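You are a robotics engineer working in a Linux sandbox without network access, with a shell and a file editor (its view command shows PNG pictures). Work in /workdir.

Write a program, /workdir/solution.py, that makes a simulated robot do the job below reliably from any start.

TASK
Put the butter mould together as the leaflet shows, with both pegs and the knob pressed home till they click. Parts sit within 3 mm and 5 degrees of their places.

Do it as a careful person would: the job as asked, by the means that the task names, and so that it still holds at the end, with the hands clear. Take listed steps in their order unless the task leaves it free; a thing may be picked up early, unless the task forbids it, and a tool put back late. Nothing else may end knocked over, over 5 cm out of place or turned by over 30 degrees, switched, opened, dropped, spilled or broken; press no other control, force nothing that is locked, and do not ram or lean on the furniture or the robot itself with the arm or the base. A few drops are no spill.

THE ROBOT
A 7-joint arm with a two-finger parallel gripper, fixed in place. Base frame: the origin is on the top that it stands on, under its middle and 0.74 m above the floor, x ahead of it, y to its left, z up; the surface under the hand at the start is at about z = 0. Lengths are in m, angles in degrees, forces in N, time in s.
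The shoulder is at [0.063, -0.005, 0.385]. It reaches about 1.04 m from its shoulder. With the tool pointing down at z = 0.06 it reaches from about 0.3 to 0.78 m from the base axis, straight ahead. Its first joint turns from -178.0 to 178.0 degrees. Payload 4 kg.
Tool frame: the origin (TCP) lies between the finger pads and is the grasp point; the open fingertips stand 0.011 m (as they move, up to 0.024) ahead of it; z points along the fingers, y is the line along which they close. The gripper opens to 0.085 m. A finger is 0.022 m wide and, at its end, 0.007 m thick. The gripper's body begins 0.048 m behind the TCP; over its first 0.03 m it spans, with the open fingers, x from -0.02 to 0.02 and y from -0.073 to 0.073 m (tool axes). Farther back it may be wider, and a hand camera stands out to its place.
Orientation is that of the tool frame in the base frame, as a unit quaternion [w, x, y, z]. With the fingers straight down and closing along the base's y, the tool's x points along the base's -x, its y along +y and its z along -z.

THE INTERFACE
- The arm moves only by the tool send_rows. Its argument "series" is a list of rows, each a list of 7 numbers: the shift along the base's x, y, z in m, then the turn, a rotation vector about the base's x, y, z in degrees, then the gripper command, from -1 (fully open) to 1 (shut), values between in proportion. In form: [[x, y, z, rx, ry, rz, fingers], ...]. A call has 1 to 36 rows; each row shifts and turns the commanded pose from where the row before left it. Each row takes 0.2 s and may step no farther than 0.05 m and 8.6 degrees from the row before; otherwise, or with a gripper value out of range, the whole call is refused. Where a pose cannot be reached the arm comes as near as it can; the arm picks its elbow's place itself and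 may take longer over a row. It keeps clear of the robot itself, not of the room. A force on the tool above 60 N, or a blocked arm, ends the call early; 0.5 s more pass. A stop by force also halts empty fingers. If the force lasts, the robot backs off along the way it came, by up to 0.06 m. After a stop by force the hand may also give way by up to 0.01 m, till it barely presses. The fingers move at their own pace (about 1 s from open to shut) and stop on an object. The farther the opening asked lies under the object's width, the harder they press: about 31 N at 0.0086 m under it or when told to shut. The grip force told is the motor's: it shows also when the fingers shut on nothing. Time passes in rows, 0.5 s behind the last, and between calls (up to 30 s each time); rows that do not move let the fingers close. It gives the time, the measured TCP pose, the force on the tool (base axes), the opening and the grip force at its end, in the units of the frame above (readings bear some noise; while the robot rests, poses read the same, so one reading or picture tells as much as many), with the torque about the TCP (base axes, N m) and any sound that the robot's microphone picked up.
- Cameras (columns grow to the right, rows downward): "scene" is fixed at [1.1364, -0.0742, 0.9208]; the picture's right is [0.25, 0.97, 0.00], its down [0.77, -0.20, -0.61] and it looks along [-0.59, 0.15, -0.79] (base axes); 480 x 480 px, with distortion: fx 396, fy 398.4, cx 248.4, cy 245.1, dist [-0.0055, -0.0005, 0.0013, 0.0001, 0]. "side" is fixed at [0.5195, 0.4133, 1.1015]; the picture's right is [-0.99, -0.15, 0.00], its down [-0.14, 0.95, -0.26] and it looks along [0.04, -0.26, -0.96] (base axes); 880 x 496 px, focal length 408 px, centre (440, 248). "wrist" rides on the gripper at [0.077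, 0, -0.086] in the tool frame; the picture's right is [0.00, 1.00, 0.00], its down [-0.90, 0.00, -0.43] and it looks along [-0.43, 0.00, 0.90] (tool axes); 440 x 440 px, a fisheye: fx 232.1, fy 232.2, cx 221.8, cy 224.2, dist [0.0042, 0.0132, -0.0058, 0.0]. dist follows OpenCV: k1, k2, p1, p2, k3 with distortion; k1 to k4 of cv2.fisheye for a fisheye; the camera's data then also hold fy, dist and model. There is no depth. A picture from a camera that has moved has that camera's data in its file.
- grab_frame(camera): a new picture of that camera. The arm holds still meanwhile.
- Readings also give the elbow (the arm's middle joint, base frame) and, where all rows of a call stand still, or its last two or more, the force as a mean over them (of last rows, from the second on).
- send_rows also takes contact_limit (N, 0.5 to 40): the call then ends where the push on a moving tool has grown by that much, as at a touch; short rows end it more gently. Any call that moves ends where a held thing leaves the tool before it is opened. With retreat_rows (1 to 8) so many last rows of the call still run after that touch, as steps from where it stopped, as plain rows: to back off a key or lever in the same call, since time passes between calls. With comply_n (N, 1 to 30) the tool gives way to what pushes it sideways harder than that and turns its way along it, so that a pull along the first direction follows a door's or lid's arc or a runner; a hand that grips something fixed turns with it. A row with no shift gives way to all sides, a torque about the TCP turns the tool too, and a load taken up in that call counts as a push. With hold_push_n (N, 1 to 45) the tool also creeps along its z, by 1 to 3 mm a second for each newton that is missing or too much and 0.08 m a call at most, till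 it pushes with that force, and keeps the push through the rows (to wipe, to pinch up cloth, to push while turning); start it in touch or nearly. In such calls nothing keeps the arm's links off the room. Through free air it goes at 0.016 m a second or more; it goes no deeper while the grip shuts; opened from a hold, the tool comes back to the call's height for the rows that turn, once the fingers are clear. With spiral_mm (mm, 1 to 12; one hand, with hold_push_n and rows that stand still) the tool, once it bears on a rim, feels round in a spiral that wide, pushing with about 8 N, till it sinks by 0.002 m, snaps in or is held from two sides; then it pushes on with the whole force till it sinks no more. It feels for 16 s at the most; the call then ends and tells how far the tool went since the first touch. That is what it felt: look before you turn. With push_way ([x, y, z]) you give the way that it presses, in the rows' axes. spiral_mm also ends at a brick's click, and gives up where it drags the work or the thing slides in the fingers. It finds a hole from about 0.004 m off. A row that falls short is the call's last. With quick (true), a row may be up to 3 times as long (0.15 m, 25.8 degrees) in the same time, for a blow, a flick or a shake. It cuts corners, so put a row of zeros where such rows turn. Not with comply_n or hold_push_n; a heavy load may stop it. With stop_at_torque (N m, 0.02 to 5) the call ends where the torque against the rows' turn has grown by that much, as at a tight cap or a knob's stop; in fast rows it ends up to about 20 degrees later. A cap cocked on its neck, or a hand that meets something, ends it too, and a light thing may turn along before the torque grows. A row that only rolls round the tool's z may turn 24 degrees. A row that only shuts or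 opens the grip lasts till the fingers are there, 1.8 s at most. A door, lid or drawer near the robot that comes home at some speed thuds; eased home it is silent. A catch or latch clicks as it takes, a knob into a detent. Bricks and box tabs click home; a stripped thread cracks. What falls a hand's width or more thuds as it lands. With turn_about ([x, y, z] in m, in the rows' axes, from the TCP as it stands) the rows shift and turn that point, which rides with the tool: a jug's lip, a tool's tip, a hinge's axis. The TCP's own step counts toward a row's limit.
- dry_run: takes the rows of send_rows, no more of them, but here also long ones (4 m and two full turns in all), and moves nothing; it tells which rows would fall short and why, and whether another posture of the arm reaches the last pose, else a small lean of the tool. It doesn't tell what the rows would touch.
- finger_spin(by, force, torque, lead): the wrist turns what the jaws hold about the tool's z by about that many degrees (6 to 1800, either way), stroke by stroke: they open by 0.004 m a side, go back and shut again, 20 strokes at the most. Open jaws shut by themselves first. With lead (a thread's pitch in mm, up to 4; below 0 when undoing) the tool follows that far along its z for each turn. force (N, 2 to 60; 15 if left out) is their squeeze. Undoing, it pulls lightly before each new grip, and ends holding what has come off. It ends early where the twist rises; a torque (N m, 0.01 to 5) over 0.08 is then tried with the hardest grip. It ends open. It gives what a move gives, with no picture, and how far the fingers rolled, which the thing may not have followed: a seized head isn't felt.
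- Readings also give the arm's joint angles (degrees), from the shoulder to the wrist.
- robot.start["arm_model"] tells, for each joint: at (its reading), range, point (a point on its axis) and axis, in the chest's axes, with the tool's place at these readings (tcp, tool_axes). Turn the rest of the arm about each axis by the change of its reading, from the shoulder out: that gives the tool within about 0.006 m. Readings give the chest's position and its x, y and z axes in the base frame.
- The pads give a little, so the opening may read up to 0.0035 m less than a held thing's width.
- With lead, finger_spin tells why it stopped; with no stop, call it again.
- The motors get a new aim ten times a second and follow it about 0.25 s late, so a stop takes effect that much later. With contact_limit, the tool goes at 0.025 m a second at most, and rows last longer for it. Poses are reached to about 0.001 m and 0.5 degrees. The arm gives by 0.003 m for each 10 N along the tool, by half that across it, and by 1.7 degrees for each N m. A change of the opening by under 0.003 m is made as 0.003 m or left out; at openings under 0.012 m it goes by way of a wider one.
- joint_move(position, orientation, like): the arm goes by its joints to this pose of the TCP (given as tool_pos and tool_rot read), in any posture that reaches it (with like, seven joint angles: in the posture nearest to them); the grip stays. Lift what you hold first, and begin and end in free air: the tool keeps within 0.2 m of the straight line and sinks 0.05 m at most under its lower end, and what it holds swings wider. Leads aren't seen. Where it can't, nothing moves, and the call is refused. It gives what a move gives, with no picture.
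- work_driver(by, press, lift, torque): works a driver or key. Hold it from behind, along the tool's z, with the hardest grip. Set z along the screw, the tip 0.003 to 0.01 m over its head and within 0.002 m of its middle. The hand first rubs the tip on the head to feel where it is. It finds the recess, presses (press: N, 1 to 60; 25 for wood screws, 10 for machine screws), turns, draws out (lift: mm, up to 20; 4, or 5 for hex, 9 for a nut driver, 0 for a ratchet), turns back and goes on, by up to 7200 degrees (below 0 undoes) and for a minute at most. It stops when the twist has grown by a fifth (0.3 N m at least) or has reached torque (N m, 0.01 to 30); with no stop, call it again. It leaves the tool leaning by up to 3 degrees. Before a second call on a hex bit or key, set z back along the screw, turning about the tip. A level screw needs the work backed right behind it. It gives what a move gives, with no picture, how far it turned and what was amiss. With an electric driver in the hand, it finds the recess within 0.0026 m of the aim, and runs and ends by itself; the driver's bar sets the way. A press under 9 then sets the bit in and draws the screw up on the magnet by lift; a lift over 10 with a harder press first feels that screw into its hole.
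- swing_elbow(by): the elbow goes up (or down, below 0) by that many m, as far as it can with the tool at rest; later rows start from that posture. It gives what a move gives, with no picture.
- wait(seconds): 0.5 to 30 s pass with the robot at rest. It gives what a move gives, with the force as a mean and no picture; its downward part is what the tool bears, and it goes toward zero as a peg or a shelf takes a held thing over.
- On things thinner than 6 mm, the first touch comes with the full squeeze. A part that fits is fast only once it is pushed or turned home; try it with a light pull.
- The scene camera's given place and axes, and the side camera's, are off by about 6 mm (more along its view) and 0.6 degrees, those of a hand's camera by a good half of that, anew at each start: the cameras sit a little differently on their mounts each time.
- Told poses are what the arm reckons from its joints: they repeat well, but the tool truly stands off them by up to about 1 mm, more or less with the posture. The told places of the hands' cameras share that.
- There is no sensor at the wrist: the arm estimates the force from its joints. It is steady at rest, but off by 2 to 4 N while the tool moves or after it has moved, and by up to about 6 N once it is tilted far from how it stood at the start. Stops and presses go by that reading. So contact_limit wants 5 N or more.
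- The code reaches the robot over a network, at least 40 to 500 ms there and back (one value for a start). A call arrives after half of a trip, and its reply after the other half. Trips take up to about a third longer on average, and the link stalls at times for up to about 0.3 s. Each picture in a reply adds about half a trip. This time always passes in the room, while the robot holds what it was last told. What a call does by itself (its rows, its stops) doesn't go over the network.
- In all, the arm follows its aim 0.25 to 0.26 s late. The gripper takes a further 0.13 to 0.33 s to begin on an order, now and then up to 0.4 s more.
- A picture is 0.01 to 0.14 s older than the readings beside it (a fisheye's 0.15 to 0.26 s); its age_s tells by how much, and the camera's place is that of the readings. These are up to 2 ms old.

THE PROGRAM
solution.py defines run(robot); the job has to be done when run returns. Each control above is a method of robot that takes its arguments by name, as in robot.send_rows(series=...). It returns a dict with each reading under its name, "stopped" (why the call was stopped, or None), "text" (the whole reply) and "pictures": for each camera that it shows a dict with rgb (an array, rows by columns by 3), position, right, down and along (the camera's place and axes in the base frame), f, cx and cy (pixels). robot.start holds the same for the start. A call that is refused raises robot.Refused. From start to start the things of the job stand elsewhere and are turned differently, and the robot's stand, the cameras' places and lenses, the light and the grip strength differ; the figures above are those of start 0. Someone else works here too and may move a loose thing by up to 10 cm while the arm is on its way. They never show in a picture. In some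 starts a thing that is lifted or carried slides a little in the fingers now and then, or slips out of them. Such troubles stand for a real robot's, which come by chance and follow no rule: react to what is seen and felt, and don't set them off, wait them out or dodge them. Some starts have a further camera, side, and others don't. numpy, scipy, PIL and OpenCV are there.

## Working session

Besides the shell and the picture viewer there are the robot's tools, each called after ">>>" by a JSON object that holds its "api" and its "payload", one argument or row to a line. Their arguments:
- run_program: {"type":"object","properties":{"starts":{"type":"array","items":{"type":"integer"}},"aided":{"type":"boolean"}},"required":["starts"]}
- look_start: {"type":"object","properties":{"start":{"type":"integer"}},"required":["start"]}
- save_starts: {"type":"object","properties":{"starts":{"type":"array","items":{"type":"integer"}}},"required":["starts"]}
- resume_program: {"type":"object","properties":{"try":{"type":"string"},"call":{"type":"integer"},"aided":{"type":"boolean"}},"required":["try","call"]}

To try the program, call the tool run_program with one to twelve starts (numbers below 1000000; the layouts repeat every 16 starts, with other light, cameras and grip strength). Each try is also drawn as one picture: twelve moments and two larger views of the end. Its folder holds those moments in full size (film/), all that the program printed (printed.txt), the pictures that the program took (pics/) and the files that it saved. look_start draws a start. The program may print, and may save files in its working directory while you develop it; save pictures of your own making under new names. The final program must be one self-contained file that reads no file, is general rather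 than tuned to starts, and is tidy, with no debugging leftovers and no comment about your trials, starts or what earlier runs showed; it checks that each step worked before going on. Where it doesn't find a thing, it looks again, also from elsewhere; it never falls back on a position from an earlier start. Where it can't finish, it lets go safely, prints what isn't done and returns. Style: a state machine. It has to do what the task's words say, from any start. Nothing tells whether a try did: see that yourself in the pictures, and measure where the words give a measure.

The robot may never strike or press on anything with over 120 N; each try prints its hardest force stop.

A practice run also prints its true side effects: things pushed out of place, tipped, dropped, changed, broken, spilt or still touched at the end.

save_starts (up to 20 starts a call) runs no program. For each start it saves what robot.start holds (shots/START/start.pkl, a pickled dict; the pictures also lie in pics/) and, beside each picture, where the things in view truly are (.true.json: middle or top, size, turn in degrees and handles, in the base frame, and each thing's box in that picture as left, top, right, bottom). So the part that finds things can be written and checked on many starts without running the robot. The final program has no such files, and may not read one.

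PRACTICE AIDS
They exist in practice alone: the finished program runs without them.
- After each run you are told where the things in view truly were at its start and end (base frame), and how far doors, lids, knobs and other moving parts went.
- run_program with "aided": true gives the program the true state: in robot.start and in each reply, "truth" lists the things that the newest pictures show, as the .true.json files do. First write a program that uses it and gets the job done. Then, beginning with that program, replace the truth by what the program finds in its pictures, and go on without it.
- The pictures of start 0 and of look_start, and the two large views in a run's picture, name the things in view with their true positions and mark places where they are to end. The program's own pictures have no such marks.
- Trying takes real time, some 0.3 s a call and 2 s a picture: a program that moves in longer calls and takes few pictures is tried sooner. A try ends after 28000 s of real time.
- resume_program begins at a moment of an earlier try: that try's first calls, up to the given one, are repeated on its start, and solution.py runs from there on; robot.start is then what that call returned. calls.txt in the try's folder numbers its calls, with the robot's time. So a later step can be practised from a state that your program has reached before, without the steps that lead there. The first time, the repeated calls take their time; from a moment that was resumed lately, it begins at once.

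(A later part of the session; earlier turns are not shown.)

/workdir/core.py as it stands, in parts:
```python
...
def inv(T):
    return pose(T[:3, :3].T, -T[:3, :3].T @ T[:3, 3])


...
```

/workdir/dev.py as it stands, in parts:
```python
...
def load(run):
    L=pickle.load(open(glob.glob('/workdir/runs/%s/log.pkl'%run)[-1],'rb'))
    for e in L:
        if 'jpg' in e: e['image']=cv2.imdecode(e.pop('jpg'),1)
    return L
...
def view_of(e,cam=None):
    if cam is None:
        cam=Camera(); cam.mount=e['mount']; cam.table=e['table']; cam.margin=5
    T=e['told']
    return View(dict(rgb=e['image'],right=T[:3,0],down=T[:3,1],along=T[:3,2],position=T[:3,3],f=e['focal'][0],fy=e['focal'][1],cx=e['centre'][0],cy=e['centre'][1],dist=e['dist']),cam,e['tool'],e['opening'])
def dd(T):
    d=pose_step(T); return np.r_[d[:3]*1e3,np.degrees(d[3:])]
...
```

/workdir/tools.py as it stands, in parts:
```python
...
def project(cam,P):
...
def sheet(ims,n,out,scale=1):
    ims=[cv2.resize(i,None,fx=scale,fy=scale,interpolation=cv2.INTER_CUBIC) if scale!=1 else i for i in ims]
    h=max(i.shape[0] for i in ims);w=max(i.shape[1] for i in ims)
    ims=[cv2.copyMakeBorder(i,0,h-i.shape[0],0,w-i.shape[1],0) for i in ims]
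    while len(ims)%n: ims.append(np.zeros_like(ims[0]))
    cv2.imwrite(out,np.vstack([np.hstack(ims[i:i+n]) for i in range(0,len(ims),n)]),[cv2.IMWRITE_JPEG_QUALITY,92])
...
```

View /workdir/v/a.jpg

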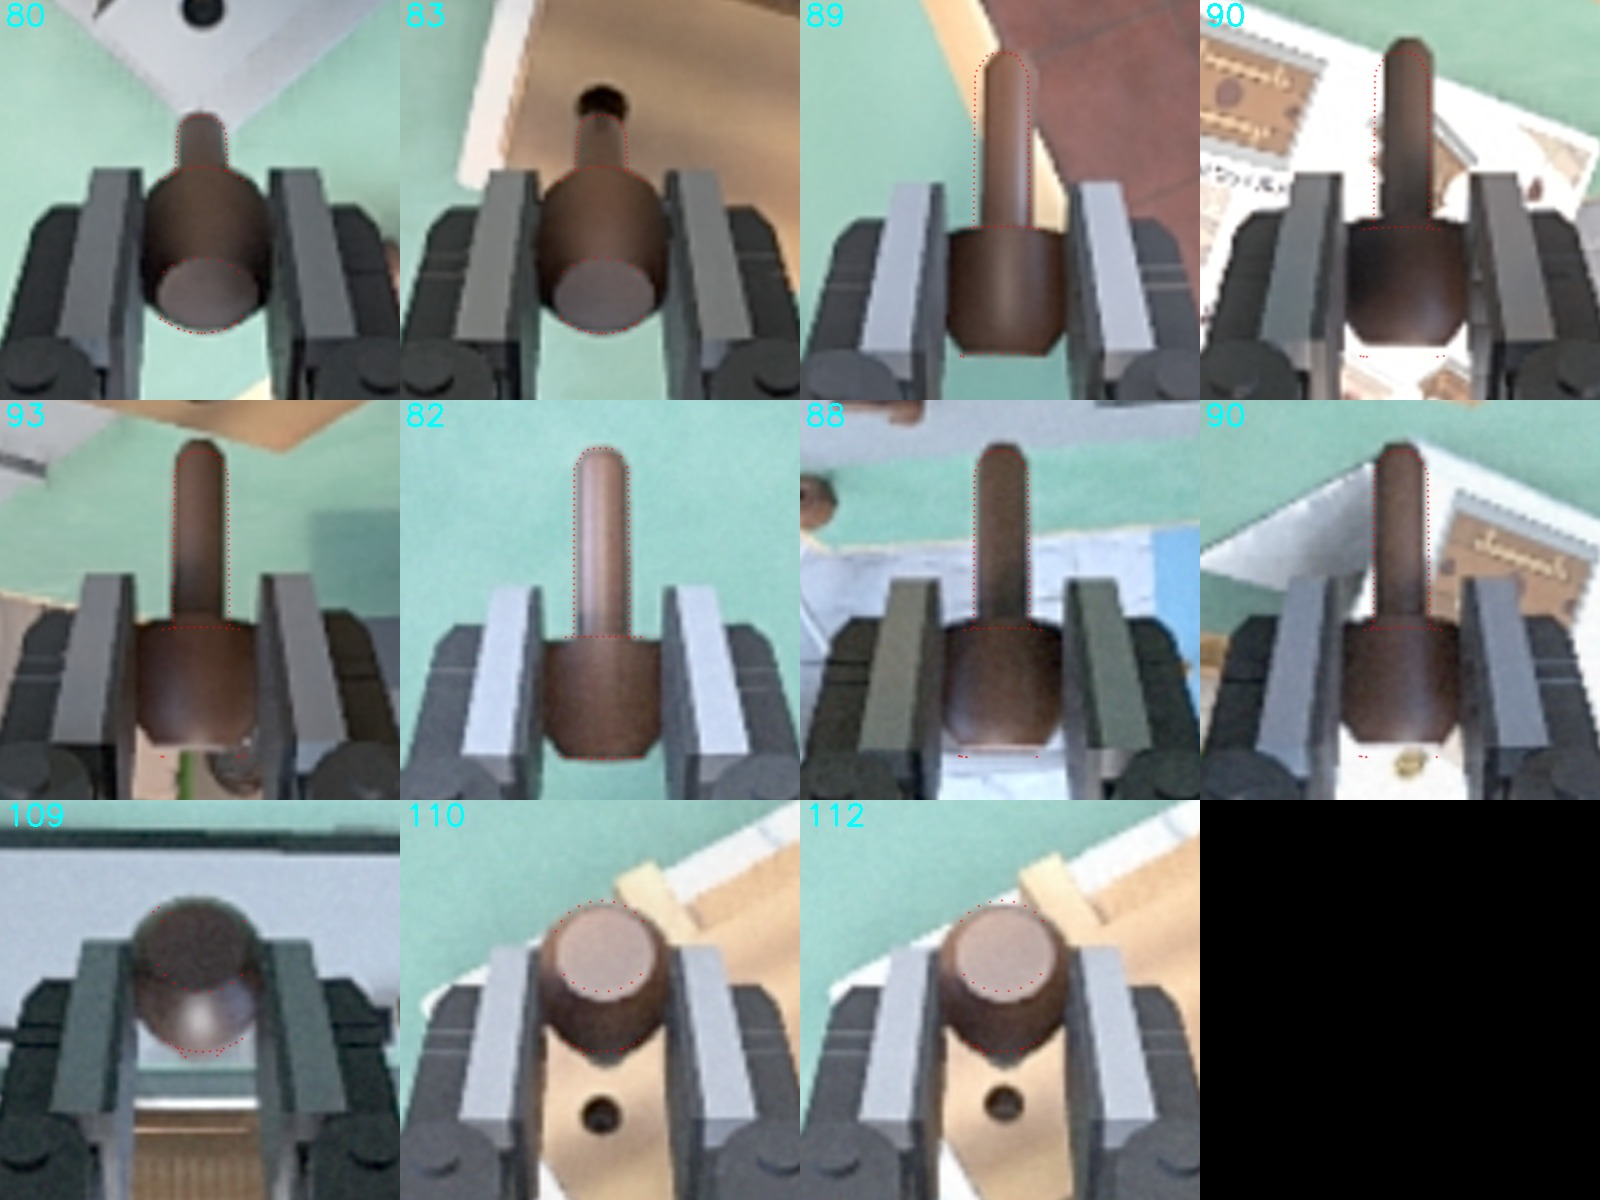

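```bash
cd /workdir; cat > k4.py <<'E'
from dev import *
for run,ns in (('015_start11',(80,83,89,90,91,93,14,16,37,38)),('015_start15',(82,88,90,109,110,112))):
    L=load(run); A=inv(L[0]['tool'])@L[0]['told']
    for n in ns:
        e=L[n]; v=view_of(e)
        print(n,dd(inv(A)@inv(e['tool'])@e['told']).round(2),v.project(e['tool'][:3,3]).round(1), 'w %.1f'%(e['opening']*1e3), 'g',(-e['tool'][2,:3]).round(2))
import tools
L=load('015_start11'); ims=[]
for n in (80,89,90,93):
    im=cv2.resize(L[n]['image'][110:330,130:310,::-1],None,fx=3,fy=3,interpolation=cv2.INTER_CUBIC)
    im=np.clip((im/255.)**.6*255,0,255).astype(np.uint8)
    for y in range(0,660,60): im[y,::4]=(0,0,255)
    ims.append(im)
tools.sheet(ims,4,'/workdir/v/a.jpg',1)
E
python k4.py; cat runs/015_start11/pics/*_wrist.json | head -40; ls runs/015_start11/pics | head -5
```

```text
80 [ 0.67  0.38 -0.12 -0.11  0.08  0.04] [222.1 284.7] w 18.0 g [-0. -0.  1.]
83 [ 0.26  0.57  0.17 -0.17  0.01 -0.06] [223.1 284.2] w 18.0 g [-0. -0.  1.]
89 [ 0.63  0.88  0.07 -0.06  0.13 -0.02] [221.9 283.9] w 17.7 g [-0.7   0.    0.72]
90 [ 0.63 -0.66 -0.56 -0.02  0.12  0.02] [222.  286.9] w 17.7 g [0.71 0.   0.71]
91 [ 0.13 -0.64 -0.56 -0.04 -0.01 -0.05] [223.5 286.8] w 17.7 g [0.68 0.   0.73]
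93 [-0.23 -0.44 -0.87 -0.01 -0.04 -0.02] [224.4 286.3] w 17.7 g [0.68 0.01 0.73]
14 [ 0.73 -0.   -0.21 -0.12  0.13  0.02] [221.7 285.4] w 50.7 g [-0.  0.  1.]
16 [-0.51  0.15 -0.25 -0.    0.01 -0.02] [224.8 285.5] w 50.7 g [-0.03  0.    1.  ]
37 [ 0.53 -0.12 -0.14 -0.16  0.16  0.04] [222.1 285.4] w 12.0 g [0. 0. 1.]
38 [-0.19  0.23  0.17  0.07 -0.    0.04] [224.3 285.9] w 12.0 g [0.02 0.   1.  ]
82 [-0.43  0.42  0.29 -0.   -0.   -0.04] [222.7 287.2] w 17.5 g [-0.6  0.   0.8]
88 [-0.43 -0.59 -0.84  0.03 -0.02 -0.  ] [222.8 288.7] w 17.5 g [ 0.71 -0.    0.71]
90 [-0.82 -0.18 -0.04  0.25 -0.02 -0.09] [223.5 289.2] w 17.5 g [ 0.62 -0.    0.78]
109 [-1.1  -0.04 -0.37  0.29 -0.16 -0.01] [224.8 288.9] w 17.5 g [0.61 0.   0.79]
110 [-0.24  0.35 -0.05  0.04  0.02 -0.09] [222.2 287.3] w 17.5 g [-0.79 -0.    0.61]
112 [-0.26  0.53 -0.07  0.06  0.03  0.03] [222.3 287. ] w 17.5 g [-0.78  0.    0.62]
{"position": [0.383, -0.0011, 0.4219], "right": [0.0013, 1.0, -0.0004], "down": [0.9021, -0.001, 0.4314], "along": [0.4314, -0.001, -0.9021], "f": 232.1, "cx": 221.8, "cy": 224.2, "fy": 232.2, "dist": [0.0042, 0.0132, -0.0058, 0.0], "model": "fisheye", "age_s": 0.219}{"position": [0.4328, -0.3722, 0.4653], "right": [-0.7053, -0.7089, -0.0053], "down": [-0.6418, 0.6353, 0.4295], "along": [-0.3012, 0.3063, -0.9031], "f": 232.1, "cx": 221.8, "cy": 224.2, "fy": 232.2, "dist": [0.0042, 0.0132, -0.0058, 0.0], "model": "fisheye", "age_s": 0.21}{"position": [0.6009, -0.2519, 0.4655], "right": [-0.4246, -0.9054, -0.0003], "down": [-0.8187, 0.3838, 0.427], "along": [-0.3865, 0.1816, -0.9043], "f": 232.1, "cx": 221.8, "cy": 224.2, "fy": 232.2, "dist": [0.0042, 0.0132, -0.0058, 0.0], "model": "fisheye", "age_s": 0.205}{"position": [0.6942, -0.0556, 0.4356], "right": [-0.089, -0.996, -0.0007], "down":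 [-0.9005, 0.0801, 0.4274], "along": [-0.4257, 0.0387, -0.904], "f": 232.1, "cx": 221.8, "cy": 224.2, "fy": 232.2, "dist": [0.0042, 0.0132, -0.0058, 0.0], "model": "fisheye", "age_s": 0.197}{"position": [0.5691, 0.1365, 0.4147], "right": [0.2581, -0.9662, -0.0018], "down": [-0.8711, -0.2336, 0.4322], "along": [-0.418, -0.11, -0.9017], "f": 232.1, "cx": 221.8, "cy": 224.2, "fy": 232.2, "dist": [0.0042, 0.0132, -0.0058, 0.0], "model": "fisheye", "age_s": 0.216}{"position": [0.4102, 0.2936, 0.4152], "right": [0.6429, -0.766, -0.0042], "down": [-0.691, -0.5823, 0.4284], "along": [-0.3306, -0.2725, -0.9035], "f": 232.1, "cx": 221.8, "cy": 224.2, "fy": 232.2, "dist": [0.0042, 0.0132, -0.0058, 0.0], "model": "fisheye", "age_s": 0.218}{"position": [0.2656, 0.3856, 0.4155], "right": [0.8812, -0.4728, 0.0015], "down": [-0.4276, -0.7955, 0.4294], "along": [-0.2019, -0.379, -0.9031], "f": 232.1, "cx": 221.8, "cy": 224.2, "fy": 232.2, "dist": [0.0042, 0.0132, -0.0058, 0.0], "model": "fisheye", "age_s": 0.21}{"position": [0.1084, 0.4553, 0.4146], "right": [0.9945, -0.1044, -0.0023], "down": [-0.0932, -0.8973, 0.4315], "along": [-0.047, -0.4289, -0.9022], "f": 232.1, "cx": 221.8, "cy": 224.2, "fy": 232.2, "dist": [0.0042, 0.0132, -0.0058, 0.0], "model": "fisheye", "age_s": 0.216}{"position": [0.4792, 0.1196, 0.2425], "right": [-0.9827, 0.1852, 0.001], "down": [0.1674, 0.8862, 0.432], "along": [0.0791, 0.4247, -0.9019], "f": 232.1, "cx": 221.8, "cy": 224.2, "fy": 232.2, "dist": [0.0042, 0.0132, -0.0058, 0.0], "model": "fisheye", "age_s": 0.22}{"position": [0.5118, 0.1392, 0.2427], "right": [-0.3535, -0.9354, -0.001], "down": [-0.844, 0.3185, 0.4316], "along": [-0.4035, 0.1534, -0.9021], "f": 232.1, "cx": 221.8, "cy": 224.2, "fy": 232.2, "dist": [0.0042, 0.0132, -0.0058, 0.0], "model": "fisheye",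 "age_s": 0.201}{"position": [0.4984, 0.1743, 0.2429], "right": [0.8593, -0.5116, -0.0004], "down": [-0.462, -0.7763, 0.4289], "along": [-0.2197, -0.3684, -0.9034], "f": 232.1, "cx": 221.8, "cy": 224.2, "fy": 232.2, "dist": [0.0042, 0.0132, -0.0058, 0.0], "model": "fisheye", "age_s": 0.201}{"position": [0.461, 0.1681, 0.2431], "right": [0.6535, 0.757, -0.0003], "down": [0.6839, -0.5903, 0.4289], "along": [0.3245, -0.2805, -0.9033], "f": 232.1, "cx": 221.8, "cy": 224.2, "fy": 232.2, "dist": [0.0042, 0.0132, -0.0058, 0.0], "model": "fisheye", "age_s": 0.212}{"position": [0.3998, 0.3498, 0.1982], "right": [0.999, 0.0449, -0.0008], "down": [0.041, -0.9031, 0.4275], "along": [0.0185, -0.4271, -0.904], "f": 232.1, "cx": 221.8, "cy": 224.2, "fy": 232.2, "dist": [0.0042, 0.0132, -0.0058, 0.0], "model": "fisheye", "age_s": 0.205}{"position": [0.3309, 0.3749, 0.1986], "right": [0.7411, -0.6713, 0.0027], "down": [-0.6079, -0.6693, 0.4274], "along": [-0.2852, -0.3184, -0.904], "f": 232.1, "cx": 221.8, "cy": 224.2, "fy": 232.2, "dist": [0.0042, 0.0132, -0.0058, 0.0], "model": "fisheye", "age_s": 0.202}{"position": [0.2964, 0.3743, 0.1948], "right": [0.7172, 0.6969, -0.0008], "down": [0.6294, -0.6472, 0.43], "along": [0.2992, -0.3088, -0.9029], "f": 232.1, "cx": 221.8, "cy": 224.2, "fy": 232.2, "dist": [0.0042, 0.0132, -0.0058, 0.0], "model": "fisheye", "age_s": 0.194}{"position": [0.296, 0.3753, 0.1983], "right": [0.7235, 0.6902, 0.0007], "down": [0.623, -0.6535, 0.43], "along": [0.2972, -0.3107, -0.9028], "f": 232.1, "cx": 221.8, "cy": 224.2, "fy": 232.2, "dist": [0.0042, 0.0132, -0.0058, 0.0], "model": "fisheye", "age_s": 0.218}{"position": [0.5392, 0.1013, 0.2294], "right": [-0.6466, -0.7628, 0.0006], "down": [-0.6966, 0.5907, 0.4072], "along": [-0.311, 0.2628, -0.9134], "f": 232.1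, "cx": 221.8, "cy": 224.2, "fy": 232.2, "dist": [0.0042, 0.0132, -0.0058, 0.0], "model": "fisheye", "age_s": 0.197}{"position": [0.5379, 0.1017, 0.1775], "right": [-0.6467, -0.7628, -0.0036], "down": [-0.6994, 0.5911, 0.4018], "along": [-0.3043, 0.2623, -0.9158], "f": 232.1, "cx": 221.8, "cy": 224.2, "fy": 232.2, "dist": [0.0042, 0.0132, -0.0058, 0.0], "model": "fisheye", "age_s": 0.202}{"position": [0.4236, 0.1993, 0.2261], "right": [0.6458, 0.7634, 0.0055], "down": [0.6853, -0.5828, 0.4365], "along": [0.3364, -0.2782, -0.8997], "f": 232.1, "cx": 221.8, "cy": 224.2, "fy": 232.2, "dist": [0.0042, 0.0132, -0.0058, 0.0], "model": "fisheye", "age_s": 0.203}{"position": [0.5425, 0.0973, 0.2211], "right": [-0.6541, -0.7564, 0.0058], "down": [-0.6672, 0.5804, 0.4669], "along": [-0.3566, 0.3015, -0.8843], "f": 232.1, "cx": 221.8, "cy": 224.2, "fy": 232.2, "dist": [0.0042, 0.0132, -0.0058, 0.0], "model": "fisheye", "age_s": 0.213}{"position": [0.4229, 0.1988, 0.2277], "right": [0.6448, 0.7643, 0.0084], "down": [0.6882, -0.5854, 0.4287], "along": [0.3325, -0.2706, -0.9035], "f": 232.1, "cx": 221.8, "cy": 224.2, "fy": 232.2, "dist": [0.0042, 0.0132, -0.0058, 0.0], "model": "fisheye", "age_s": 0.191}{"position": [0.4219, 0.1989, 0.1752], "right": [0.6447, 0.7644, 0.0087], "down": [0.6881, -0.5853, 0.4289], "along": [0.3329, -0.2705, -0.9033], "f": 232.1, "cx": 221.8, "cy": 224.2, "fy": 232.2, "dist": [0.0042, 0.0132, -0.0058, 0.0], "model": "fisheye", "age_s": 0.196}{"position": [0.4223, 0.1999, 0.2253], "right": [0.6446, 0.7645, 0.0053], "down": [0.6821, -0.5782, 0.4476], "along": [0.3452, -0.2849, -0.8943], "f": 232.1, "cx": 221.8, "cy": 224.2, "fy": 232.2, "dist": [0.0042, 0.0132, -0.0058, 0.0], "model": "fisheye", "age_s": 0.221}{"position": [0.4211, 0.1998, 0.1713], "right":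 [0.6446, 0.7646, 0.0037], "down": [0.683, -0.5779, 0.4467], "along": [0.3437, -0.2855, -0.8947], "f": 232.1, "cx": 221.8, "cy": 224.2, "fy": 232.2, "dist": [0.0042, 0.0132, -0.0058, 0.0], "model": "fisheye", "age_s": 0.203}{"position": [0.4228, 0.2003, 0.1557], "right": [0.6445, 0.7645, -0.001], "down": [0.6863, -0.578, 0.4415], "along": [0.3369, -0.2852, -0.8973], "f": 232.1, "cx": 221.8, "cy": 224.2, "fy": 232.2, "dist": [0.0042, 0.0132, -0.0058, 0.0], "model": "fisheye", "age_s": 0.199}{"position": [0.4212, 0.1988, 0.2115], "right": [0.6449, 0.7642, 0.0095], "down": [0.6834, -0.5821, 0.4405], "along": [0.3422, -0.2776, -0.8977], "f": 232.1, "cx": 221.8, "cy": 224.2, "fy": 232.2, "dist": [0.0042, 0.0132, -0.0058, 0.0], "model": "fisheye", "age_s": 0.198}{"position": [0.6966, -0.1481, 0.2204], "right": [-0.1493, -0.9888, -0.0029], "down": [-0.8926, 0.1335, 0.4305], "along": [-0.4253, 0.0669, -0.9026], "f": 232.1, "cx": 221.8, "cy": 224.2, "fy": 232.2, "dist": [0.0042, 0.0132, -0.0058, 0.0], "model": "fisheye", "age_s": 0.22}{"position": [0.7114, -0.0469, 0.2206], "right": [-0.1519, -0.9884, 0.0055], "down": [-0.8925, 0.1395, 0.4289], "along": [-0.4248, 0.0603, -0.9033], "f": 232.1, "cx": 221.8, "cy": 224.2, "fy": 232.2, "dist": [0.0042, 0.0132, -0.0058, 0.0], "model": "fisheye", "age_s": 0.199}{"position": [0.7353, -0.1433, 0.2264], "right": [-0.642, -0.7667, 0.0001], "down": [-0.6917, 0.5792, 0.4313], "along": [-0.3308, 0.2768, -0.9022], "f": 232.1, "cx": 221.8, "cy": 224.2, "fy": 232.2, "dist": [0.0042, 0.0132, -0.0058, 0.0], "model": "fisheye", "age_s": 0.213}{"position": [0.7349, -0.1425, 0.2315], "right": [-0.6418, -0.7669, -0.0011], "down": [-0.6928, 0.5793, 0.4296], "along": [-0.3287, 0.2764, -0.9031], "f": 232.1, "cx": 221.8, "cy": 224.2, "fy": 232.2, "dist": [0.0042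, 0.0132, -0.0058, 0.0], "model": "fisheye", "age_s": 0.207}{"position": [0.5612, 0.1234, 0.2595], "right": [-0.6552, -0.7555, -0.0013], "down": [-0.6831, 0.5917, 0.428], "along": [-0.3225, 0.2813, -0.9037], "f": 232.1, "cx": 221.8, "cy": 224.2, "fy": 232.2, "dist": [0.0042, 0.0132, -0.0058, 0.0], "model": "fisheye", "age_s": 0.205}{"position": [0.5608, 0.1232, 0.2173], "right": [-0.6553, -0.7553, -0.0005], "down": [-0.6828, 0.592, 0.4281], "along": [-0.3231, 0.2809, -0.9037], "f": 232.1, "cx": 221.8, "cy": 224.2, "fy": 232.2, "dist": [0.0042, 0.0132, -0.0058, 0.0], "model": "fisheye", "age_s": 0.224}{"position": [0.5612, 0.124, 0.2025], "right": [-0.6487, -0.7611, -0.0009], "down": [-0.688, 0.586, 0.4281], "along": [-0.3253, 0.2783, -0.9038], "f": 232.1, "cx": 221.8, "cy": 224.2, "fy": 232.2, "dist": [0.0042, 0.0132, -0.0058, 0.0], "model": "fisheye", "age_s": 0.223}{"position": [0.5612, 0.1238, 0.2433], "right": [-0.6489, -0.7609, -0.0015], "down": [-0.6884, 0.5863, 0.427], "along": [-0.3241, 0.2781, -0.9043], "f": 232.1, "cx": 221.8, "cy": 224.2, "fy": 232.2, "dist": [0.0042, 0.0132, -0.0058, 0.0], "model": "fisheye", "age_s": 0.194}{"position": [0.7345, -0.1037, 0.2218], "right": [-0.0824, -0.9966, 0.0053], "down": [-0.9001, 0.0768, 0.4289], "along": [-0.4278, 0.0306, -0.9033], "f": 232.1, "cx": 221.8, "cy": 224.2, "fy": 232.2, "dist": [0.0042, 0.0132, -0.0058, 0.0], "model": "fisheye", "age_s": 0.195}{"position": [0.7419, -0.0044, 0.2207], "right": [-0.0827, -0.9965, -0.0024], "down": [-0.8999, 0.0736, 0.4299], "along": [-0.4282, 0.0377, -0.9029], "f": 232.1, "cx": 221.8, "cy": 224.2, "fy": 232.2, "dist": [0.0042, 0.0132, -0.0058, 0.0], "model": "fisheye", "age_s": 0.197}{"position": [0.7695, -0.1022, 0.2265], "right": [-0.6417, -0.7669, -0.003], "down": [-0.6924, 0.5778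, 0.4321], "along": [-0.3297, 0.2794, -0.9018], "f": 232.1, "cx": 221.8, "cy": 224.2, "fy": 232.2, "dist": [0.0042, 0.0132, -0.0058, 0.0], "model": "fisheye", "age_s": 0.204}{"position": [0.7693, -0.1014, 0.2312], "right": [-0.6427, -0.7661, 0.0025], "down": [-0.6917, 0.5817, 0.4278], "along": [-0.3293, 0.2732, -0.9039], "f": 232.1, "cx": 221.8, "cy": 224.2, "fy": 232.2, "dist": [0.0042, 0.0132, -0.0058, 0.0], "model": "fisheye", "age_s": 0.208}{"position": [0.4025, 0.1751, 0.2583], "right": [0.6529, 0.7575, 0.0001], "down": [0.6829, -0.5885, 0.433], "along": [0.3279, -0.2826, -0.9015], "f": 232.1, "cx": 221.8, "cy": 224.2, "fy": 232.2, "dist": [0.0042, 0.0132, -0.0058, 0.0], "model": "fisheye", "age_s": 0.196}{"position": [0.52, 0.0751, 0.2561], "right": [-0.6427, -0.7661, -0.0019], "down": [-0.6861, 0.5745, 0.4463], "along": [-0.3408, 0.2882, -0.8948], "f": 232.1, "cx": 221.8, "cy": 224.2, "fy": 232.2, "dist": [0.0042, 0.0132, -0.0058, 0.0], "model": "fisheye", "age_s": 0.221}{"position": [0.5182, 0.0754, 0.2609], "right": [-0.6544, -0.7561, -0.0015], "down": [-0.6834, 0.5907, 0.4289], "along": [-0.3235, 0.2817, -0.9033], "f": 232.1, "cx": 221.8, "cy": 224.2, "fy": 232.2, "dist": [0.0042, 0.0132, -0.0058, 0.0], "model": "fisheye", "age_s": 0.213}{"position": [0.5182, 0.0752, 0.2199], "right": [-0.6544, -0.7561, -0.0014], "down": [-0.6833, 0.5907, 0.4292], "along": [-0.3237, 0.2818, -0.9032], "f": 232.1, "cx": 221.8, "cy": 224.2, "fy": 232.2, "dist": [0.0042, 0.0132, -0.0058, 0.0], "model": "fisheye", "age_s": 0.192}{"position": [0.5175, 0.0759, 0.2589], "right": [-0.6478, -0.7618, -0.0079], "down": [-0.6922, 0.5844, 0.4235], "along": [-0.3179, 0.2798, -0.9059], "f": 232.1, "cx": 221.8, "cy": 224.2, "fy": 232.2, "dist": [0.0042, 0.0132, -0.0058, 0.0], "model": "fisheye",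 "age_s": 0.194}{"position": [0.5174, 0.0757, 0.2167], "right": [-0.6478, -0.7618, -0.0073], "down": [-0.6922, 0.5844, 0.4234], "along": [-0.3183, 0.2794, -0.9059], "f": 232.1, "cx": 221.8, "cy": 224.2, "fy": 232.2, "dist": [0.0042, 0.0132, -0.0058, 0.0], "model": "fisheye", "age_s": 0.219}{"position": [0.5184, 0.0758, 0.2008], "right": [-0.6478, -0.7618, -0.0014], "down": [-0.6884, 0.5845, 0.4293], "along": [-0.3262, 0.2791, -0.9031], "f": 232.1, "cx": 221.8, "cy": 224.2, "fy": 232.2, "dist": [0.0042, 0.0132, -0.0058, 0.0], "model": "fisheye", "age_s": 0.195}{"position": [0.5173, 0.0762, 0.2411], "right": [-0.651, -0.7591, -0.0077], "down": [-0.6879, 0.5857, 0.4287], "along": [-0.3209, 0.2843, -0.9034], "f": 232.1, "cx": 221.8, "cy": 224.2, "fy": 232.2, "dist": [0.0042, 0.0132, -0.0058, 0.0], "model": "fisheye", "age_s": 0.219}{"position": [0.771, -0.0611, 0.2171], "right": [-0.0196, -0.9998, 0.0044], "down": [-0.9028, 0.0195, 0.4297], "along": [-0.4297, 0.0044, -0.903], "f": 232.1, "cx": 221.8, "cy": 224.2, "fy": 232.2, "dist": [0.0042, 0.0132, -0.0058, 0.0], "model": "fisheye", "age_s": 0.21}{"position": [0.7734, 0.0409, 0.2188], "right": [-0.0135, -0.9999, 0.0], "down": [-0.9035, 0.0122, 0.4283], "along": [-0.4282, 0.0057, -0.9036], "f": 232.1, "cx": 221.8, "cy": 224.2, "fy": 232.2, "dist": [0.0042, 0.0132, -0.0058, 0.0], "model": "fisheye", "age_s": 0.199}{"position": [0.8038, -0.0602, 0.2226], "right": [-0.6441, -0.765, -0.0028], "down": [-0.6914, 0.5806, 0.4301], "along": [-0.3274, 0.279, -0.9028], "f": 232.1, "cx": 221.8, "cy": 224.2, "fy": 232.2, "dist": [0.0042, 0.0132, -0.0058, 0.0], "model": "fisheye", "age_s": 0.202}{"position": [0.8044, -0.0608, 0.2268], "right": [-0.6442, -0.7649, -0.0031], "down": [-0.6914, 0.5806, 0.43], "along": [-0.3271, 0.2793, -0.9028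], "f": 232.1, "cx": 221.8, "cy": 224.2, "fy": 232.2, "dist": [0.0042, 0.0132, -0.0058, 0.0], "model": "fisheye", "age_s": 0.217}{"position": [0.4737, 0.056, 0.2802], "< truncated 3828 characters > [0.6933, 0.7207, -0.0007], "down": [0.6504, -0.6252, 0.4315], "along": [0.3105, -0.2997, -0.9021], "f": 232.1, "cx": 221.8, "cy": 224.2, "fy": 232.2, "dist": [0.0042, 0.0132, -0.0058, 0.0], "model": "fisheye", "age_s": 0.215}{"position": [0.1284, 0.5367, 0.2384], "right": [0.6994, 0.7147, -0.0011], "down": [0.645, -0.6306, 0.4316], "along": [0.3077, -0.3025, -0.9021], "f": 232.1, "cx": 221.8, "cy": 224.2, "fy": 232.2, "dist": [0.0042, 0.0132, -0.0058, 0.0], "model": "fisheye", "age_s": 0.22}{"position": [0.5336, 0.2087, 0.2995], "right": [0.7551, -0.6556, -0.002], "down": [-0.5909, -0.6818, 0.4312], "along": [-0.2841, -0.3245, -0.9022], "f": 232.1, "cx": 221.8, "cy": 224.2, "fy": 232.2, "dist": [0.0042, 0.0132, -0.0058, 0.0], "model": "fisheye", "age_s": 0.193}{"position": [0.5319, 0.2083, 0.2792], "right": [0.7613, -0.6484, -0.0025], "down": [-0.5841, -0.6874, 0.4317], "along": [-0.2816, -0.3272, -0.902], "f": 232.1, "cx": 221.8, "cy": 224.2, "fy": 232.2, "dist": [0.0042, 0.0132, -0.0058, 0.0], "model": "fisheye", "age_s": 0.202}{"position": [0.5317, 0.2081, 0.2636], "right": [0.7611, -0.6487, -0.0027], "down": [-0.5841, -0.6872, 0.4318], "along": [-0.282, -0.3271, -0.9019], "f": 232.1, "cx": 221.8, "cy": 224.2, "fy": 232.2, "dist": [0.0042, 0.0132, -0.0058, 0.0], "model": "fisheye", "age_s": 0.212}{"position": [0.5329, 0.2076, 0.2823], "right": [0.7588, -0.6514, -0.0029], "down": [-0.5873, -0.6861, 0.4296], "along": [-0.2817, -0.3243, -0.903], "f": 232.1, "cx": 221.8, "cy": 224.2, "fy": 232.2, "dist": [0.0042, 0.0132, -0.0058, 0.0], "model": "fisheye", "age_s": 0.224}{"position":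 [0.2994, 0.3001, 0.203], "right": [0.8555, -0.5179, 0.0012], "down": [-0.4679, -0.7719, 0.4305], "along": [-0.222, -0.3688, -0.9025], "f": 232.1, "cx": 221.8, "cy": 224.2, "fy": 232.2, "dist": [0.0042, 0.0132, -0.0058, 0.0], "model": "fisheye", "age_s": 0.192}{"position": [0.2129, 0.352, 0.203], "right": [0.8553, -0.5182, 0.0019], "down": [-0.4687, -0.7718, 0.4298], "along": [-0.2212, -0.3685, -0.903], "f": 232.1, "cx": 221.8, "cy": 224.2, "fy": 232.2, "dist": [0.0042, 0.0132, -0.0058, 0.0], "model": "fisheye", "age_s": 0.194}{"position": [0.1901, 0.3578, 0.1944], "right": [0.721, 0.693, 0.0003], "down": [0.6258, -0.6514, 0.429], "along": [0.2974, -0.3091, -0.9033], "f": 232.1, "cx": 221.8, "cy": 224.2, "fy": 232.2, "dist": [0.0042, 0.0132, -0.0058, 0.0], "model": "fisheye", "age_s": 0.217}{"position": [0.1892, 0.358, 0.1982], "right": [0.7149, 0.6992, 0.0], "down": [0.6317, -0.6459, 0.4288], "along": [0.2998, -0.3065, -0.9034], "f": 232.1, "cx": 221.8, "cy": 224.2, "fy": 232.2, "dist": [0.0042, 0.0132, -0.0058, 0.0], "model": "fisheye", "age_s": 0.208}{"position": [0.5423, 0.1006, 0.2858], "right": [-0.6446, -0.7645, 0.0006], "down": [-0.6901, 0.5821, 0.43], "along": [-0.3291, 0.2768, -0.9028], "f": 232.1, "cx": 221.8, "cy": 224.2, "fy": 232.2, "dist": [0.0042, 0.0132, -0.0058, 0.0], "model": "fisheye", "age_s": 0.22}{"position": [0.5392, 0.0998, 0.2671], "right": [-0.651, -0.7591, -0.0055], "down": [-0.6889, 0.5878, 0.4244], "along": [-0.3189, 0.28, -0.9055], "f": 232.1, "cx": 221.8, "cy": 224.2, "fy": 232.2, "dist": [0.0042, 0.0132, -0.0058, 0.0], "model": "fisheye", "age_s": 0.192}{"position": [0.5403, 0.0999, 0.2504], "right": [-0.651, -0.759, 0.0], "down": [-0.6855, 0.588, 0.4293], "along": [-0.3258, 0.2795, -0.9032], "f": 232.1, "cx": 221.8, "cy": 224.2, "fy": 232.2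, "dist": [0.0042, 0.0132, -0.0058, 0.0], "model": "fisheye", "age_s": 0.204}{"position": [0.5409, 0.0997, 0.269], "right": [-0.6442, -0.7649, -0.0007], "down": [-0.6914, 0.5819, 0.4282], "along": [-0.3271, 0.2763, -0.9037], "f": 232.1, "cx": 221.8, "cy": 224.2, "fy": 232.2, "dist": [0.0042, 0.0132, -0.0058, 0.0], "model": "fisheye", "age_s": 0.223}{"position": [0.4834, 0.3415, 0.2117], "right": [0.6931, -0.7208, 0.002], "down": [-0.6519, -0.6257, 0.4284], "along": [-0.3076, -0.2983, -0.9036], "f": 232.1, "cx": 221.8, "cy": 224.2, "fy": 232.2, "dist": [0.0042, 0.0132, -0.0058, 0.0], "model": "fisheye", "age_s": 0.197}{"position": [0.4137, 0.4149, 0.2114], "right": [0.6959, -0.7181, -0.0004], "down": [-0.6481, -0.6282, 0.4305], "along": [-0.3094, -0.2994, -0.9026], "f": 232.1, "cx": 221.8, "cy": 224.2, "fy": 232.2, "dist": [0.0042, 0.0132, -0.0058, 0.0], "model": "fisheye", "age_s": 0.21}{"position": [0.3531, 0.3588, 0.215], "right": [-0.0004, 1.0, 0.0005], "down": [0.903, 0.0002, 0.4297], "along": [0.4297, 0.0006, -0.903], "f": 232.1, "cx": 221.8, "cy": 224.2, "fy": 232.2, "dist": [0.0042, 0.0132, -0.0058, 0.0], "model": "fisheye", "age_s": 0.198}{"position": [0.3544, 0.3586, 0.2185], "right": [-0.0005, 1.0, 0.0007], "down": [0.903, 0.0002, 0.4297], "along": [0.4297, 0.0009, -0.903], "f": 232.1, "cx": 221.8, "cy": 224.2, "fy": 232.2, "dist": [0.0042, 0.0132, -0.0058, 0.0], "model": "fisheye", "age_s": 0.192}{"position": [0.5224, 0.0178, 0.2891], "right": [-0.9029, 0.4298, -0.0008], "down": [0.3871, 0.8138, 0.4334], "along": [0.1869, 0.3912, -0.9011], "f": 232.1, "cx": 221.8, "cy": 224.2, "fy": 232.2, "dist": [0.0042, 0.0132, -0.0058, 0.0], "model": "fisheye", "age_s": 0.191}{"position": [0.5224, 0.0177, 0.2646], "right": [-0.9024, 0.4308, -0.0009], "down": [0.389, 0.8155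, 0.4285], "along": [0.1854, 0.3863, -0.9036], "f": 232.1, "cx": 221.8, "cy": 224.2, "fy": 232.2, "dist": [0.0042, 0.0132, -0.0058, 0.0], "model": "fisheye", "age_s": 0.22}{"position": [0.5224, 0.0186, 0.2483], "right": [-0.9026, 0.4305, -0.0008], "down": [0.3887, 0.8156, 0.4285], "along": [0.185, 0.3864, -0.9035], "f": 232.1, "cx": 221.8, "cy": 224.2, "fy": 232.2, "dist": [0.0042, 0.0132, -0.0058, 0.0], "model": "fisheye", "age_s": 0.193}{"position": [0.5418, 0.0117, 0.2528], "right": [-0.9841, 0.1778, -0.0007], "down": [0.1602, 0.8879, 0.4312], "along": [0.0773, 0.4242, -0.9023], "f": 232.1, "cx": 221.8, "cy": 224.2, "fy": 232.2, "dist": [0.0042, 0.0132, -0.0058, 0.0], "model": "fisheye", "age_s": 0.207}{"position": [0.5413, 0.0105, 0.2529], "right": [-0.9832, 0.1826, -0.0007], "down": [0.1644, 0.8869, 0.4316], "along": [0.0794, 0.4242, -0.9021], "f": 232.1, "cx": 221.8, "cy": 224.2, "fy": 232.2, "dist": [0.0042, 0.0132, -0.0058, 0.0], "model": "fisheye", "age_s": 0.195}{"position": [0.5659, 0.4037, 0.1895], "right": [0.6802, -0.7331, 0.0016], "down": [-0.6618, -0.6131, 0.4315], "along": [-0.3153, -0.2946, -0.9021], "f": 232.1, "cx": 221.8, "cy": 224.2, "fy": 232.2, "dist": [0.0042, 0.0132, -0.0058, 0.0], "model": "fisheye", "age_s": 0.197}{"position": [0.4969, 0.4774, 0.1896], "right": [0.6804, -0.7329, 0.0017], "down": [-0.6617, -0.6133, 0.4313], "along": [-0.315, -0.2945, -0.9022], "f": 232.1, "cx": 221.8, "cy": 224.2, "fy": 232.2, "dist": [0.0042, 0.0132, -0.0058, 0.0], "model": "fisheye", "age_s": 0.22}{"position": [0.5401, 0.3525, 0.1927], "right": [0.9256, 0.3784, -0.0019], "down": [0.358, -0.8774, -0.3193], "along": [-0.1225, 0.2949, -0.9476], "f": 232.1, "cx": 221.8, "cy": 224.2, "fy": 232.2, "dist": [0.0042, 0.0132, -0.0058, 0.0], "model": "fisheye", "age_s":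 0.22}{"position": [0.5206, 0.3963, 0.2158], "right": [0.9239, 0.3828, -0.001], "down": [0.3625, -0.8757, -0.3192], "along": [-0.123, 0.2945, -0.9477], "f": 232.1, "cx": 221.8, "cy": 224.2, "fy": 232.2, "dist": [0.0042, 0.0132, -0.0058, 0.0], "model": "fisheye", "age_s": 0.191}{"position": [0.3989, 0.3443, 0.2026], "right": [0.9968, 0.0803, -0.0012], "down": [0.0278, -0.3313, 0.9431], "along": [0.0753, -0.9401, -0.3325], "f": 232.1, "cx": 221.8, "cy": 224.2, "fy": 232.2, "dist": [0.0042, 0.0132, -0.0058, 0.0], "model": "fisheye", "age_s": 0.216}{"position": [0.5408, 0.1886, 0.2105], "right": [-0.1795, -0.9838, -0.0015], "down": [-0.3645, 0.0651, 0.9289], "along": [-0.9138, 0.1672, -0.3702], "f": 232.1, "cx": 221.8, "cy": 224.2, "fy": 232.2, "dist": [0.0042, 0.0132, -0.0058, 0.0], "model": "fisheye", "age_s": 0.213}{"position": [0.5415, 0.1869, 0.1852], "right": [-0.1794, -0.9838, -0.002], "down": [-0.3649, 0.0646, 0.9287], "along": [-0.9136, 0.1673, -0.3706], "f": 232.1, "cx": 221.8, "cy": 224.2, "fy": 232.2, "dist": [0.0042, 0.0132, -0.0058, 0.0], "model": "fisheye", "age_s": 0.212}{"position": [0.5416, 0.1866, 0.1694], "right": [-0.188, -0.9821, -0.0108], "down": [-0.3652, 0.0597, 0.929], "along": [-0.9117, 0.1787, -0.3699], "f": 232.1, "cx": 221.8, "cy": 224.2, "fy": 232.2, "dist": [0.0042, 0.0132, -0.0058, 0.0], "model": "fisheye", "age_s": 0.208}{"position": [0.3991, 0.3461, 0.1982], "right": [0.9966, 0.0833, -0.002], "down": [0.0263, -0.2919, 0.9561], "along": [0.0791, -0.9528, -0.2931], "f": 232.1, "cx": 221.8, "cy": 224.2, "fy": 232.2, "dist": [0.0042, 0.0132, -0.0058, 0.0], "model": "fisheye", "age_s": 0.205}{"position": [0.3981, 0.3479, 0.1727], "right": [0.9966, 0.0833, -0.0014], "down": [0.0258, -0.2928, 0.9559], "along": [0.0792, -0.9526, -0.2939], "f": 232.1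, "cx": 221.8, "cy": 224.2, "fy": 232.2, "dist": [0.0042, 0.0132, -0.0058, 0.0], "model": "fisheye", "age_s": 0.194}{"position": [0.3986, 0.347, 0.1565], "right": [0.9968, 0.0809, 0.0047], "down": [0.019, -0.2892, 0.9571], "along": [0.0788, -0.9538, -0.2898], "f": 232.1, "cx": 221.8, "cy": 224.2, "fy": 232.2, "dist": [0.0042, 0.0132, -0.0058, 0.0], "model": "fisheye", "age_s": 0.21}{"position": [0.3823, 0.2847, 0.256], "right": [0.9422, 0.335, 0.0053], "down": [0.3002, -0.8513, 0.4304], "along": [0.1487, -0.4039, -0.9027], "f": 232.1, "cx": 221.8, "cy": 224.2, "fy": 232.2, "dist": [0.0042, 0.0132, -0.0058, 0.0], "model": "fisheye", "age_s": 0.207}{"position": [0.3831, 0.2843, 0.257], "right": [0.9422, 0.335, -0.001], "down": [0.3026, -0.85, 0.4313], "along": [0.1437, -0.4066, -0.9023], "f": 232.1, "cx": 221.8, "cy": 224.2, "fy": 232.2, "dist": [0.0042, 0.0132, -0.0058, 0.0], "model": "fisheye", "age_s": 0.194}{"position": [0.4051, 0.3988, 0.195], "right": [0.8153, -0.579, 0.0014], "down": [-0.5226, -0.7349, 0.4323], "along": [-0.2492, -0.3531, -0.9017], "f": 232.1, "cx": 221.8, "cy": 224.2, "fy": 232.2, "dist": [0.0042, 0.0132, -0.0058, 0.0], "model": "fisheye", "age_s": 0.205}{"position": [0.3224, 0.4576, 0.1955], "right": [0.8143, -0.5805, 0.0001], "down": [-0.5252, -0.7368, 0.4258], "along": [-0.2471, -0.3467, -0.9048], "f": 232.1, "cx": 221.8, "cy": 224.2, "fy": 232.2, "dist": [0.0042, 0.0132, -0.0058, 0.0], "model": "fisheye", "age_s": 0.194}{"position": [0.423, 0.3855, 0.1909], "right": [-0.2603, -0.9655, 0.0004], "down": [-0.8717, 0.2351, 0.43], "along": [-0.4153, 0.1116, -0.9028], "f": 232.1, "cx": 221.8, "cy": 224.2, "fy": 232.2, "dist": [0.0042, 0.0132, -0.0058, 0.0], "model": "fisheye", "age_s": 0.198}{"position": [0.4228, 0.3855, 0.1942], "right": [-0.2606, -0.9655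, 0.0003], "down": [-0.8716, 0.2354, 0.4299], "along": [-0.4151, 0.1118, -0.9029], "f": 232.1, "cx": 221.8, "cy": 224.2, "fy": 232.2, "dist": [0.0042, 0.0132, -0.0058, 0.0], "model": "fisheye", "age_s": 0.202}{"position": [0.515, 0.2192, 0.2908], "right": [0.9048, -0.4257, -0.0012], "down": [-0.3844, -0.8181, 0.4278], "along": [-0.1831, -0.3867, -0.9038], "f": 232.1, "cx": 221.8, "cy": 224.2, "fy": 232.2, "dist": [0.0042, 0.0132, -0.0058, 0.0], "model": "fisheye", "age_s": 0.207}{"position": [0.5151, 0.2191, 0.2714], "right": [0.9048, -0.4258, -0.001], "down": [-0.3844, -0.818, 0.428], "along": [-0.183, -0.3869, -0.9038], "f": 232.1, "cx": 221.8, "cy": 224.2, "fy": 232.2, "dist": [0.0042, 0.0132, -0.0058, 0.0], "model": "fisheye", "age_s": 0.203}{"position": [0.5157, 0.218, 0.255], "right": [0.901, -0.4338, 0.0049], "down": [-0.3944, -0.8145, 0.4255], "along": [-0.1806, -0.3852, -0.905], "f": 232.1, "cx": 221.8, "cy": 224.2, "fy": 232.2, "dist": [0.0042, 0.0132, -0.0058, 0.0], "model": "fisheye", "age_s": 0.212}{"position": [0.5155, 0.2191, 0.2862], "right": [0.9038, -0.4281, 0.003], "down": [-0.3876, -0.8153, 0.4301], "along": [-0.1817, -0.3898, -0.9028], "f": 232.1, "cx": 221.8, "cy": 224.2, "fy": 232.2, "dist": [0.0042, 0.0132, -0.0058, 0.0], "model": "fisheye", "age_s": 0.199}{"position": [0.5397, 0.1479, 0.2899], "right": [0.8624, -0.5062, 0.0008], "down": [-0.4581, -0.7798, 0.4268], "along": [-0.2155, -0.3684, -0.9043], "f": 232.1, "cx": 221.8, "cy": 224.2, "fy": 232.2, "dist": [0.0042, 0.0132, -0.0058, 0.0], "model": "fisheye", "age_s": 0.21}{"position": [0.4513, 0.1994, 0.2894], "right": [0.8624, -0.5063, 0.0012], "down": [-0.4582, -0.7797, 0.4267], "along": [-0.2151, -0.3685, -0.9044], "f": 232.1, "cx": 221.8, "cy": 224.2, "fy": 232.2, "dist": [0.0042, 0.0132, -0.0058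, 0.0], "model": "fisheye", "age_s": 0.213}{"position": [0.3906, 0.4667, 0.2039], "right": [0.8622, -0.5065, 0.0016], "down": [-0.4586, -0.7792, 0.4274], "along": [-0.2152, -0.3693, -0.9041], "f": 232.1, "cx": 221.8, "cy": 224.2, "fy": 232.2, "dist": [0.0042, 0.0132, -0.0058, 0.0], "model": "fisheye", "age_s": 0.22}{"position": [0.3032, 0.5178, 0.2046], "right": [0.8661, -0.4999, -0.0028], "down": [-0.45, -0.7821, 0.431], "along": [-0.2176, -0.372, -0.9024], "f": 232.1, "cx": 221.8, "cy": 224.2, "fy": 232.2, "dist": [0.0042, 0.0132, -0.0058, 0.0], "model": "fisheye", "age_s": 0.222}{"position": [0.4105, 0.4681, 0.1939], "right": [-0.002, -1.0, -0.001], "down": [-0.9018, 0.0014, 0.432], "along": [-0.432, 0.0018, -0.9018], "f": 232.1, "cx": 221.8, "cy": 224.2, "fy": 232.2, "dist": [0.0042, 0.0132, -0.0058, 0.0], "model": "fisheye", "age_s": 0.201}{"position": [0.4095, 0.4676, 0.1969], "right": [-0.0015, -1.0, -0.0015], "down": [-0.902, 0.0006, 0.4318], "along": [-0.4318, 0.0019, -0.902], "f": 232.1, "cx": 221.8, "cy": 224.2, "fy": 232.2, "dist": [0.0042, 0.0132, -0.0058, 0.0], "model": "fisheye", "age_s": 0.215}{"position": [0.54, 0.189, 0.2927], "right": [0.5695, -0.822, 0.0006], "down": [-0.7575, -0.5245, 0.3889], "along": [-0.3193, -0.2218, -0.9213], "f": 232.1, "cx": 221.8, "cy": 224.2, "fy": 232.2, "dist": [0.0042, 0.0132, -0.0058, 0.0], "model": "fisheye", "age_s": 0.192}{"position": [0.5396, 0.1894, 0.2737], "right": [0.5693, -0.8221, 0.0005], "down": [-0.7576, -0.5244, 0.3886], "along": [-0.3193, -0.2217, -0.9214], "f": 232.1, "cx": 221.8, "cy": 224.2, "fy": 232.2, "dist": [0.0042, 0.0132, -0.0058, 0.0], "model": "fisheye", "age_s": 0.221}{"position": [0.5399, 0.1889, 0.2572], "right": [0.5622, -0.827, 0.0002], "down": [-0.7614, -0.5174, 0.3906], "along": [-0.3229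, -0.2198, -0.9206], "f": 232.1, "cx": 221.8, "cy": 224.2, "fy": 232.2, "dist": [0.0042, 0.0132, -0.0058, 0.0], "model": "fisheye", "age_s": 0.213}{"position": [0.5552, 0.1747, 0.2869], "right": [0.3322, -0.9432, -0.0006], "down": [-0.8513, -0.3002, 0.4304], "along": [-0.4062, -0.1424, -0.9026], "f": 232.1, "cx": 221.8, "cy": 224.2, "fy": 232.2, "dist": [0.0042, 0.0132, -0.0058, 0.0], "model": "fisheye", "age_s": 0.214}{"position": [0.5549, 0.1757, 0.2878], "right": [0.3315, -0.9434, 0.0059], "down": [-0.8522, -0.2967, 0.4309], "along": [-0.4048, -0.1479, -0.9023], "f": 232.1, "cx": 221.8, "cy": 224.2, "fy": 232.2, "dist": [0.0042, 0.0132, -0.0058, 0.0], "model": "fisheye", "age_s": 0.208}000_scene.json
000_scene.png
000_side.json
000_side.png
000_wrist.json
```

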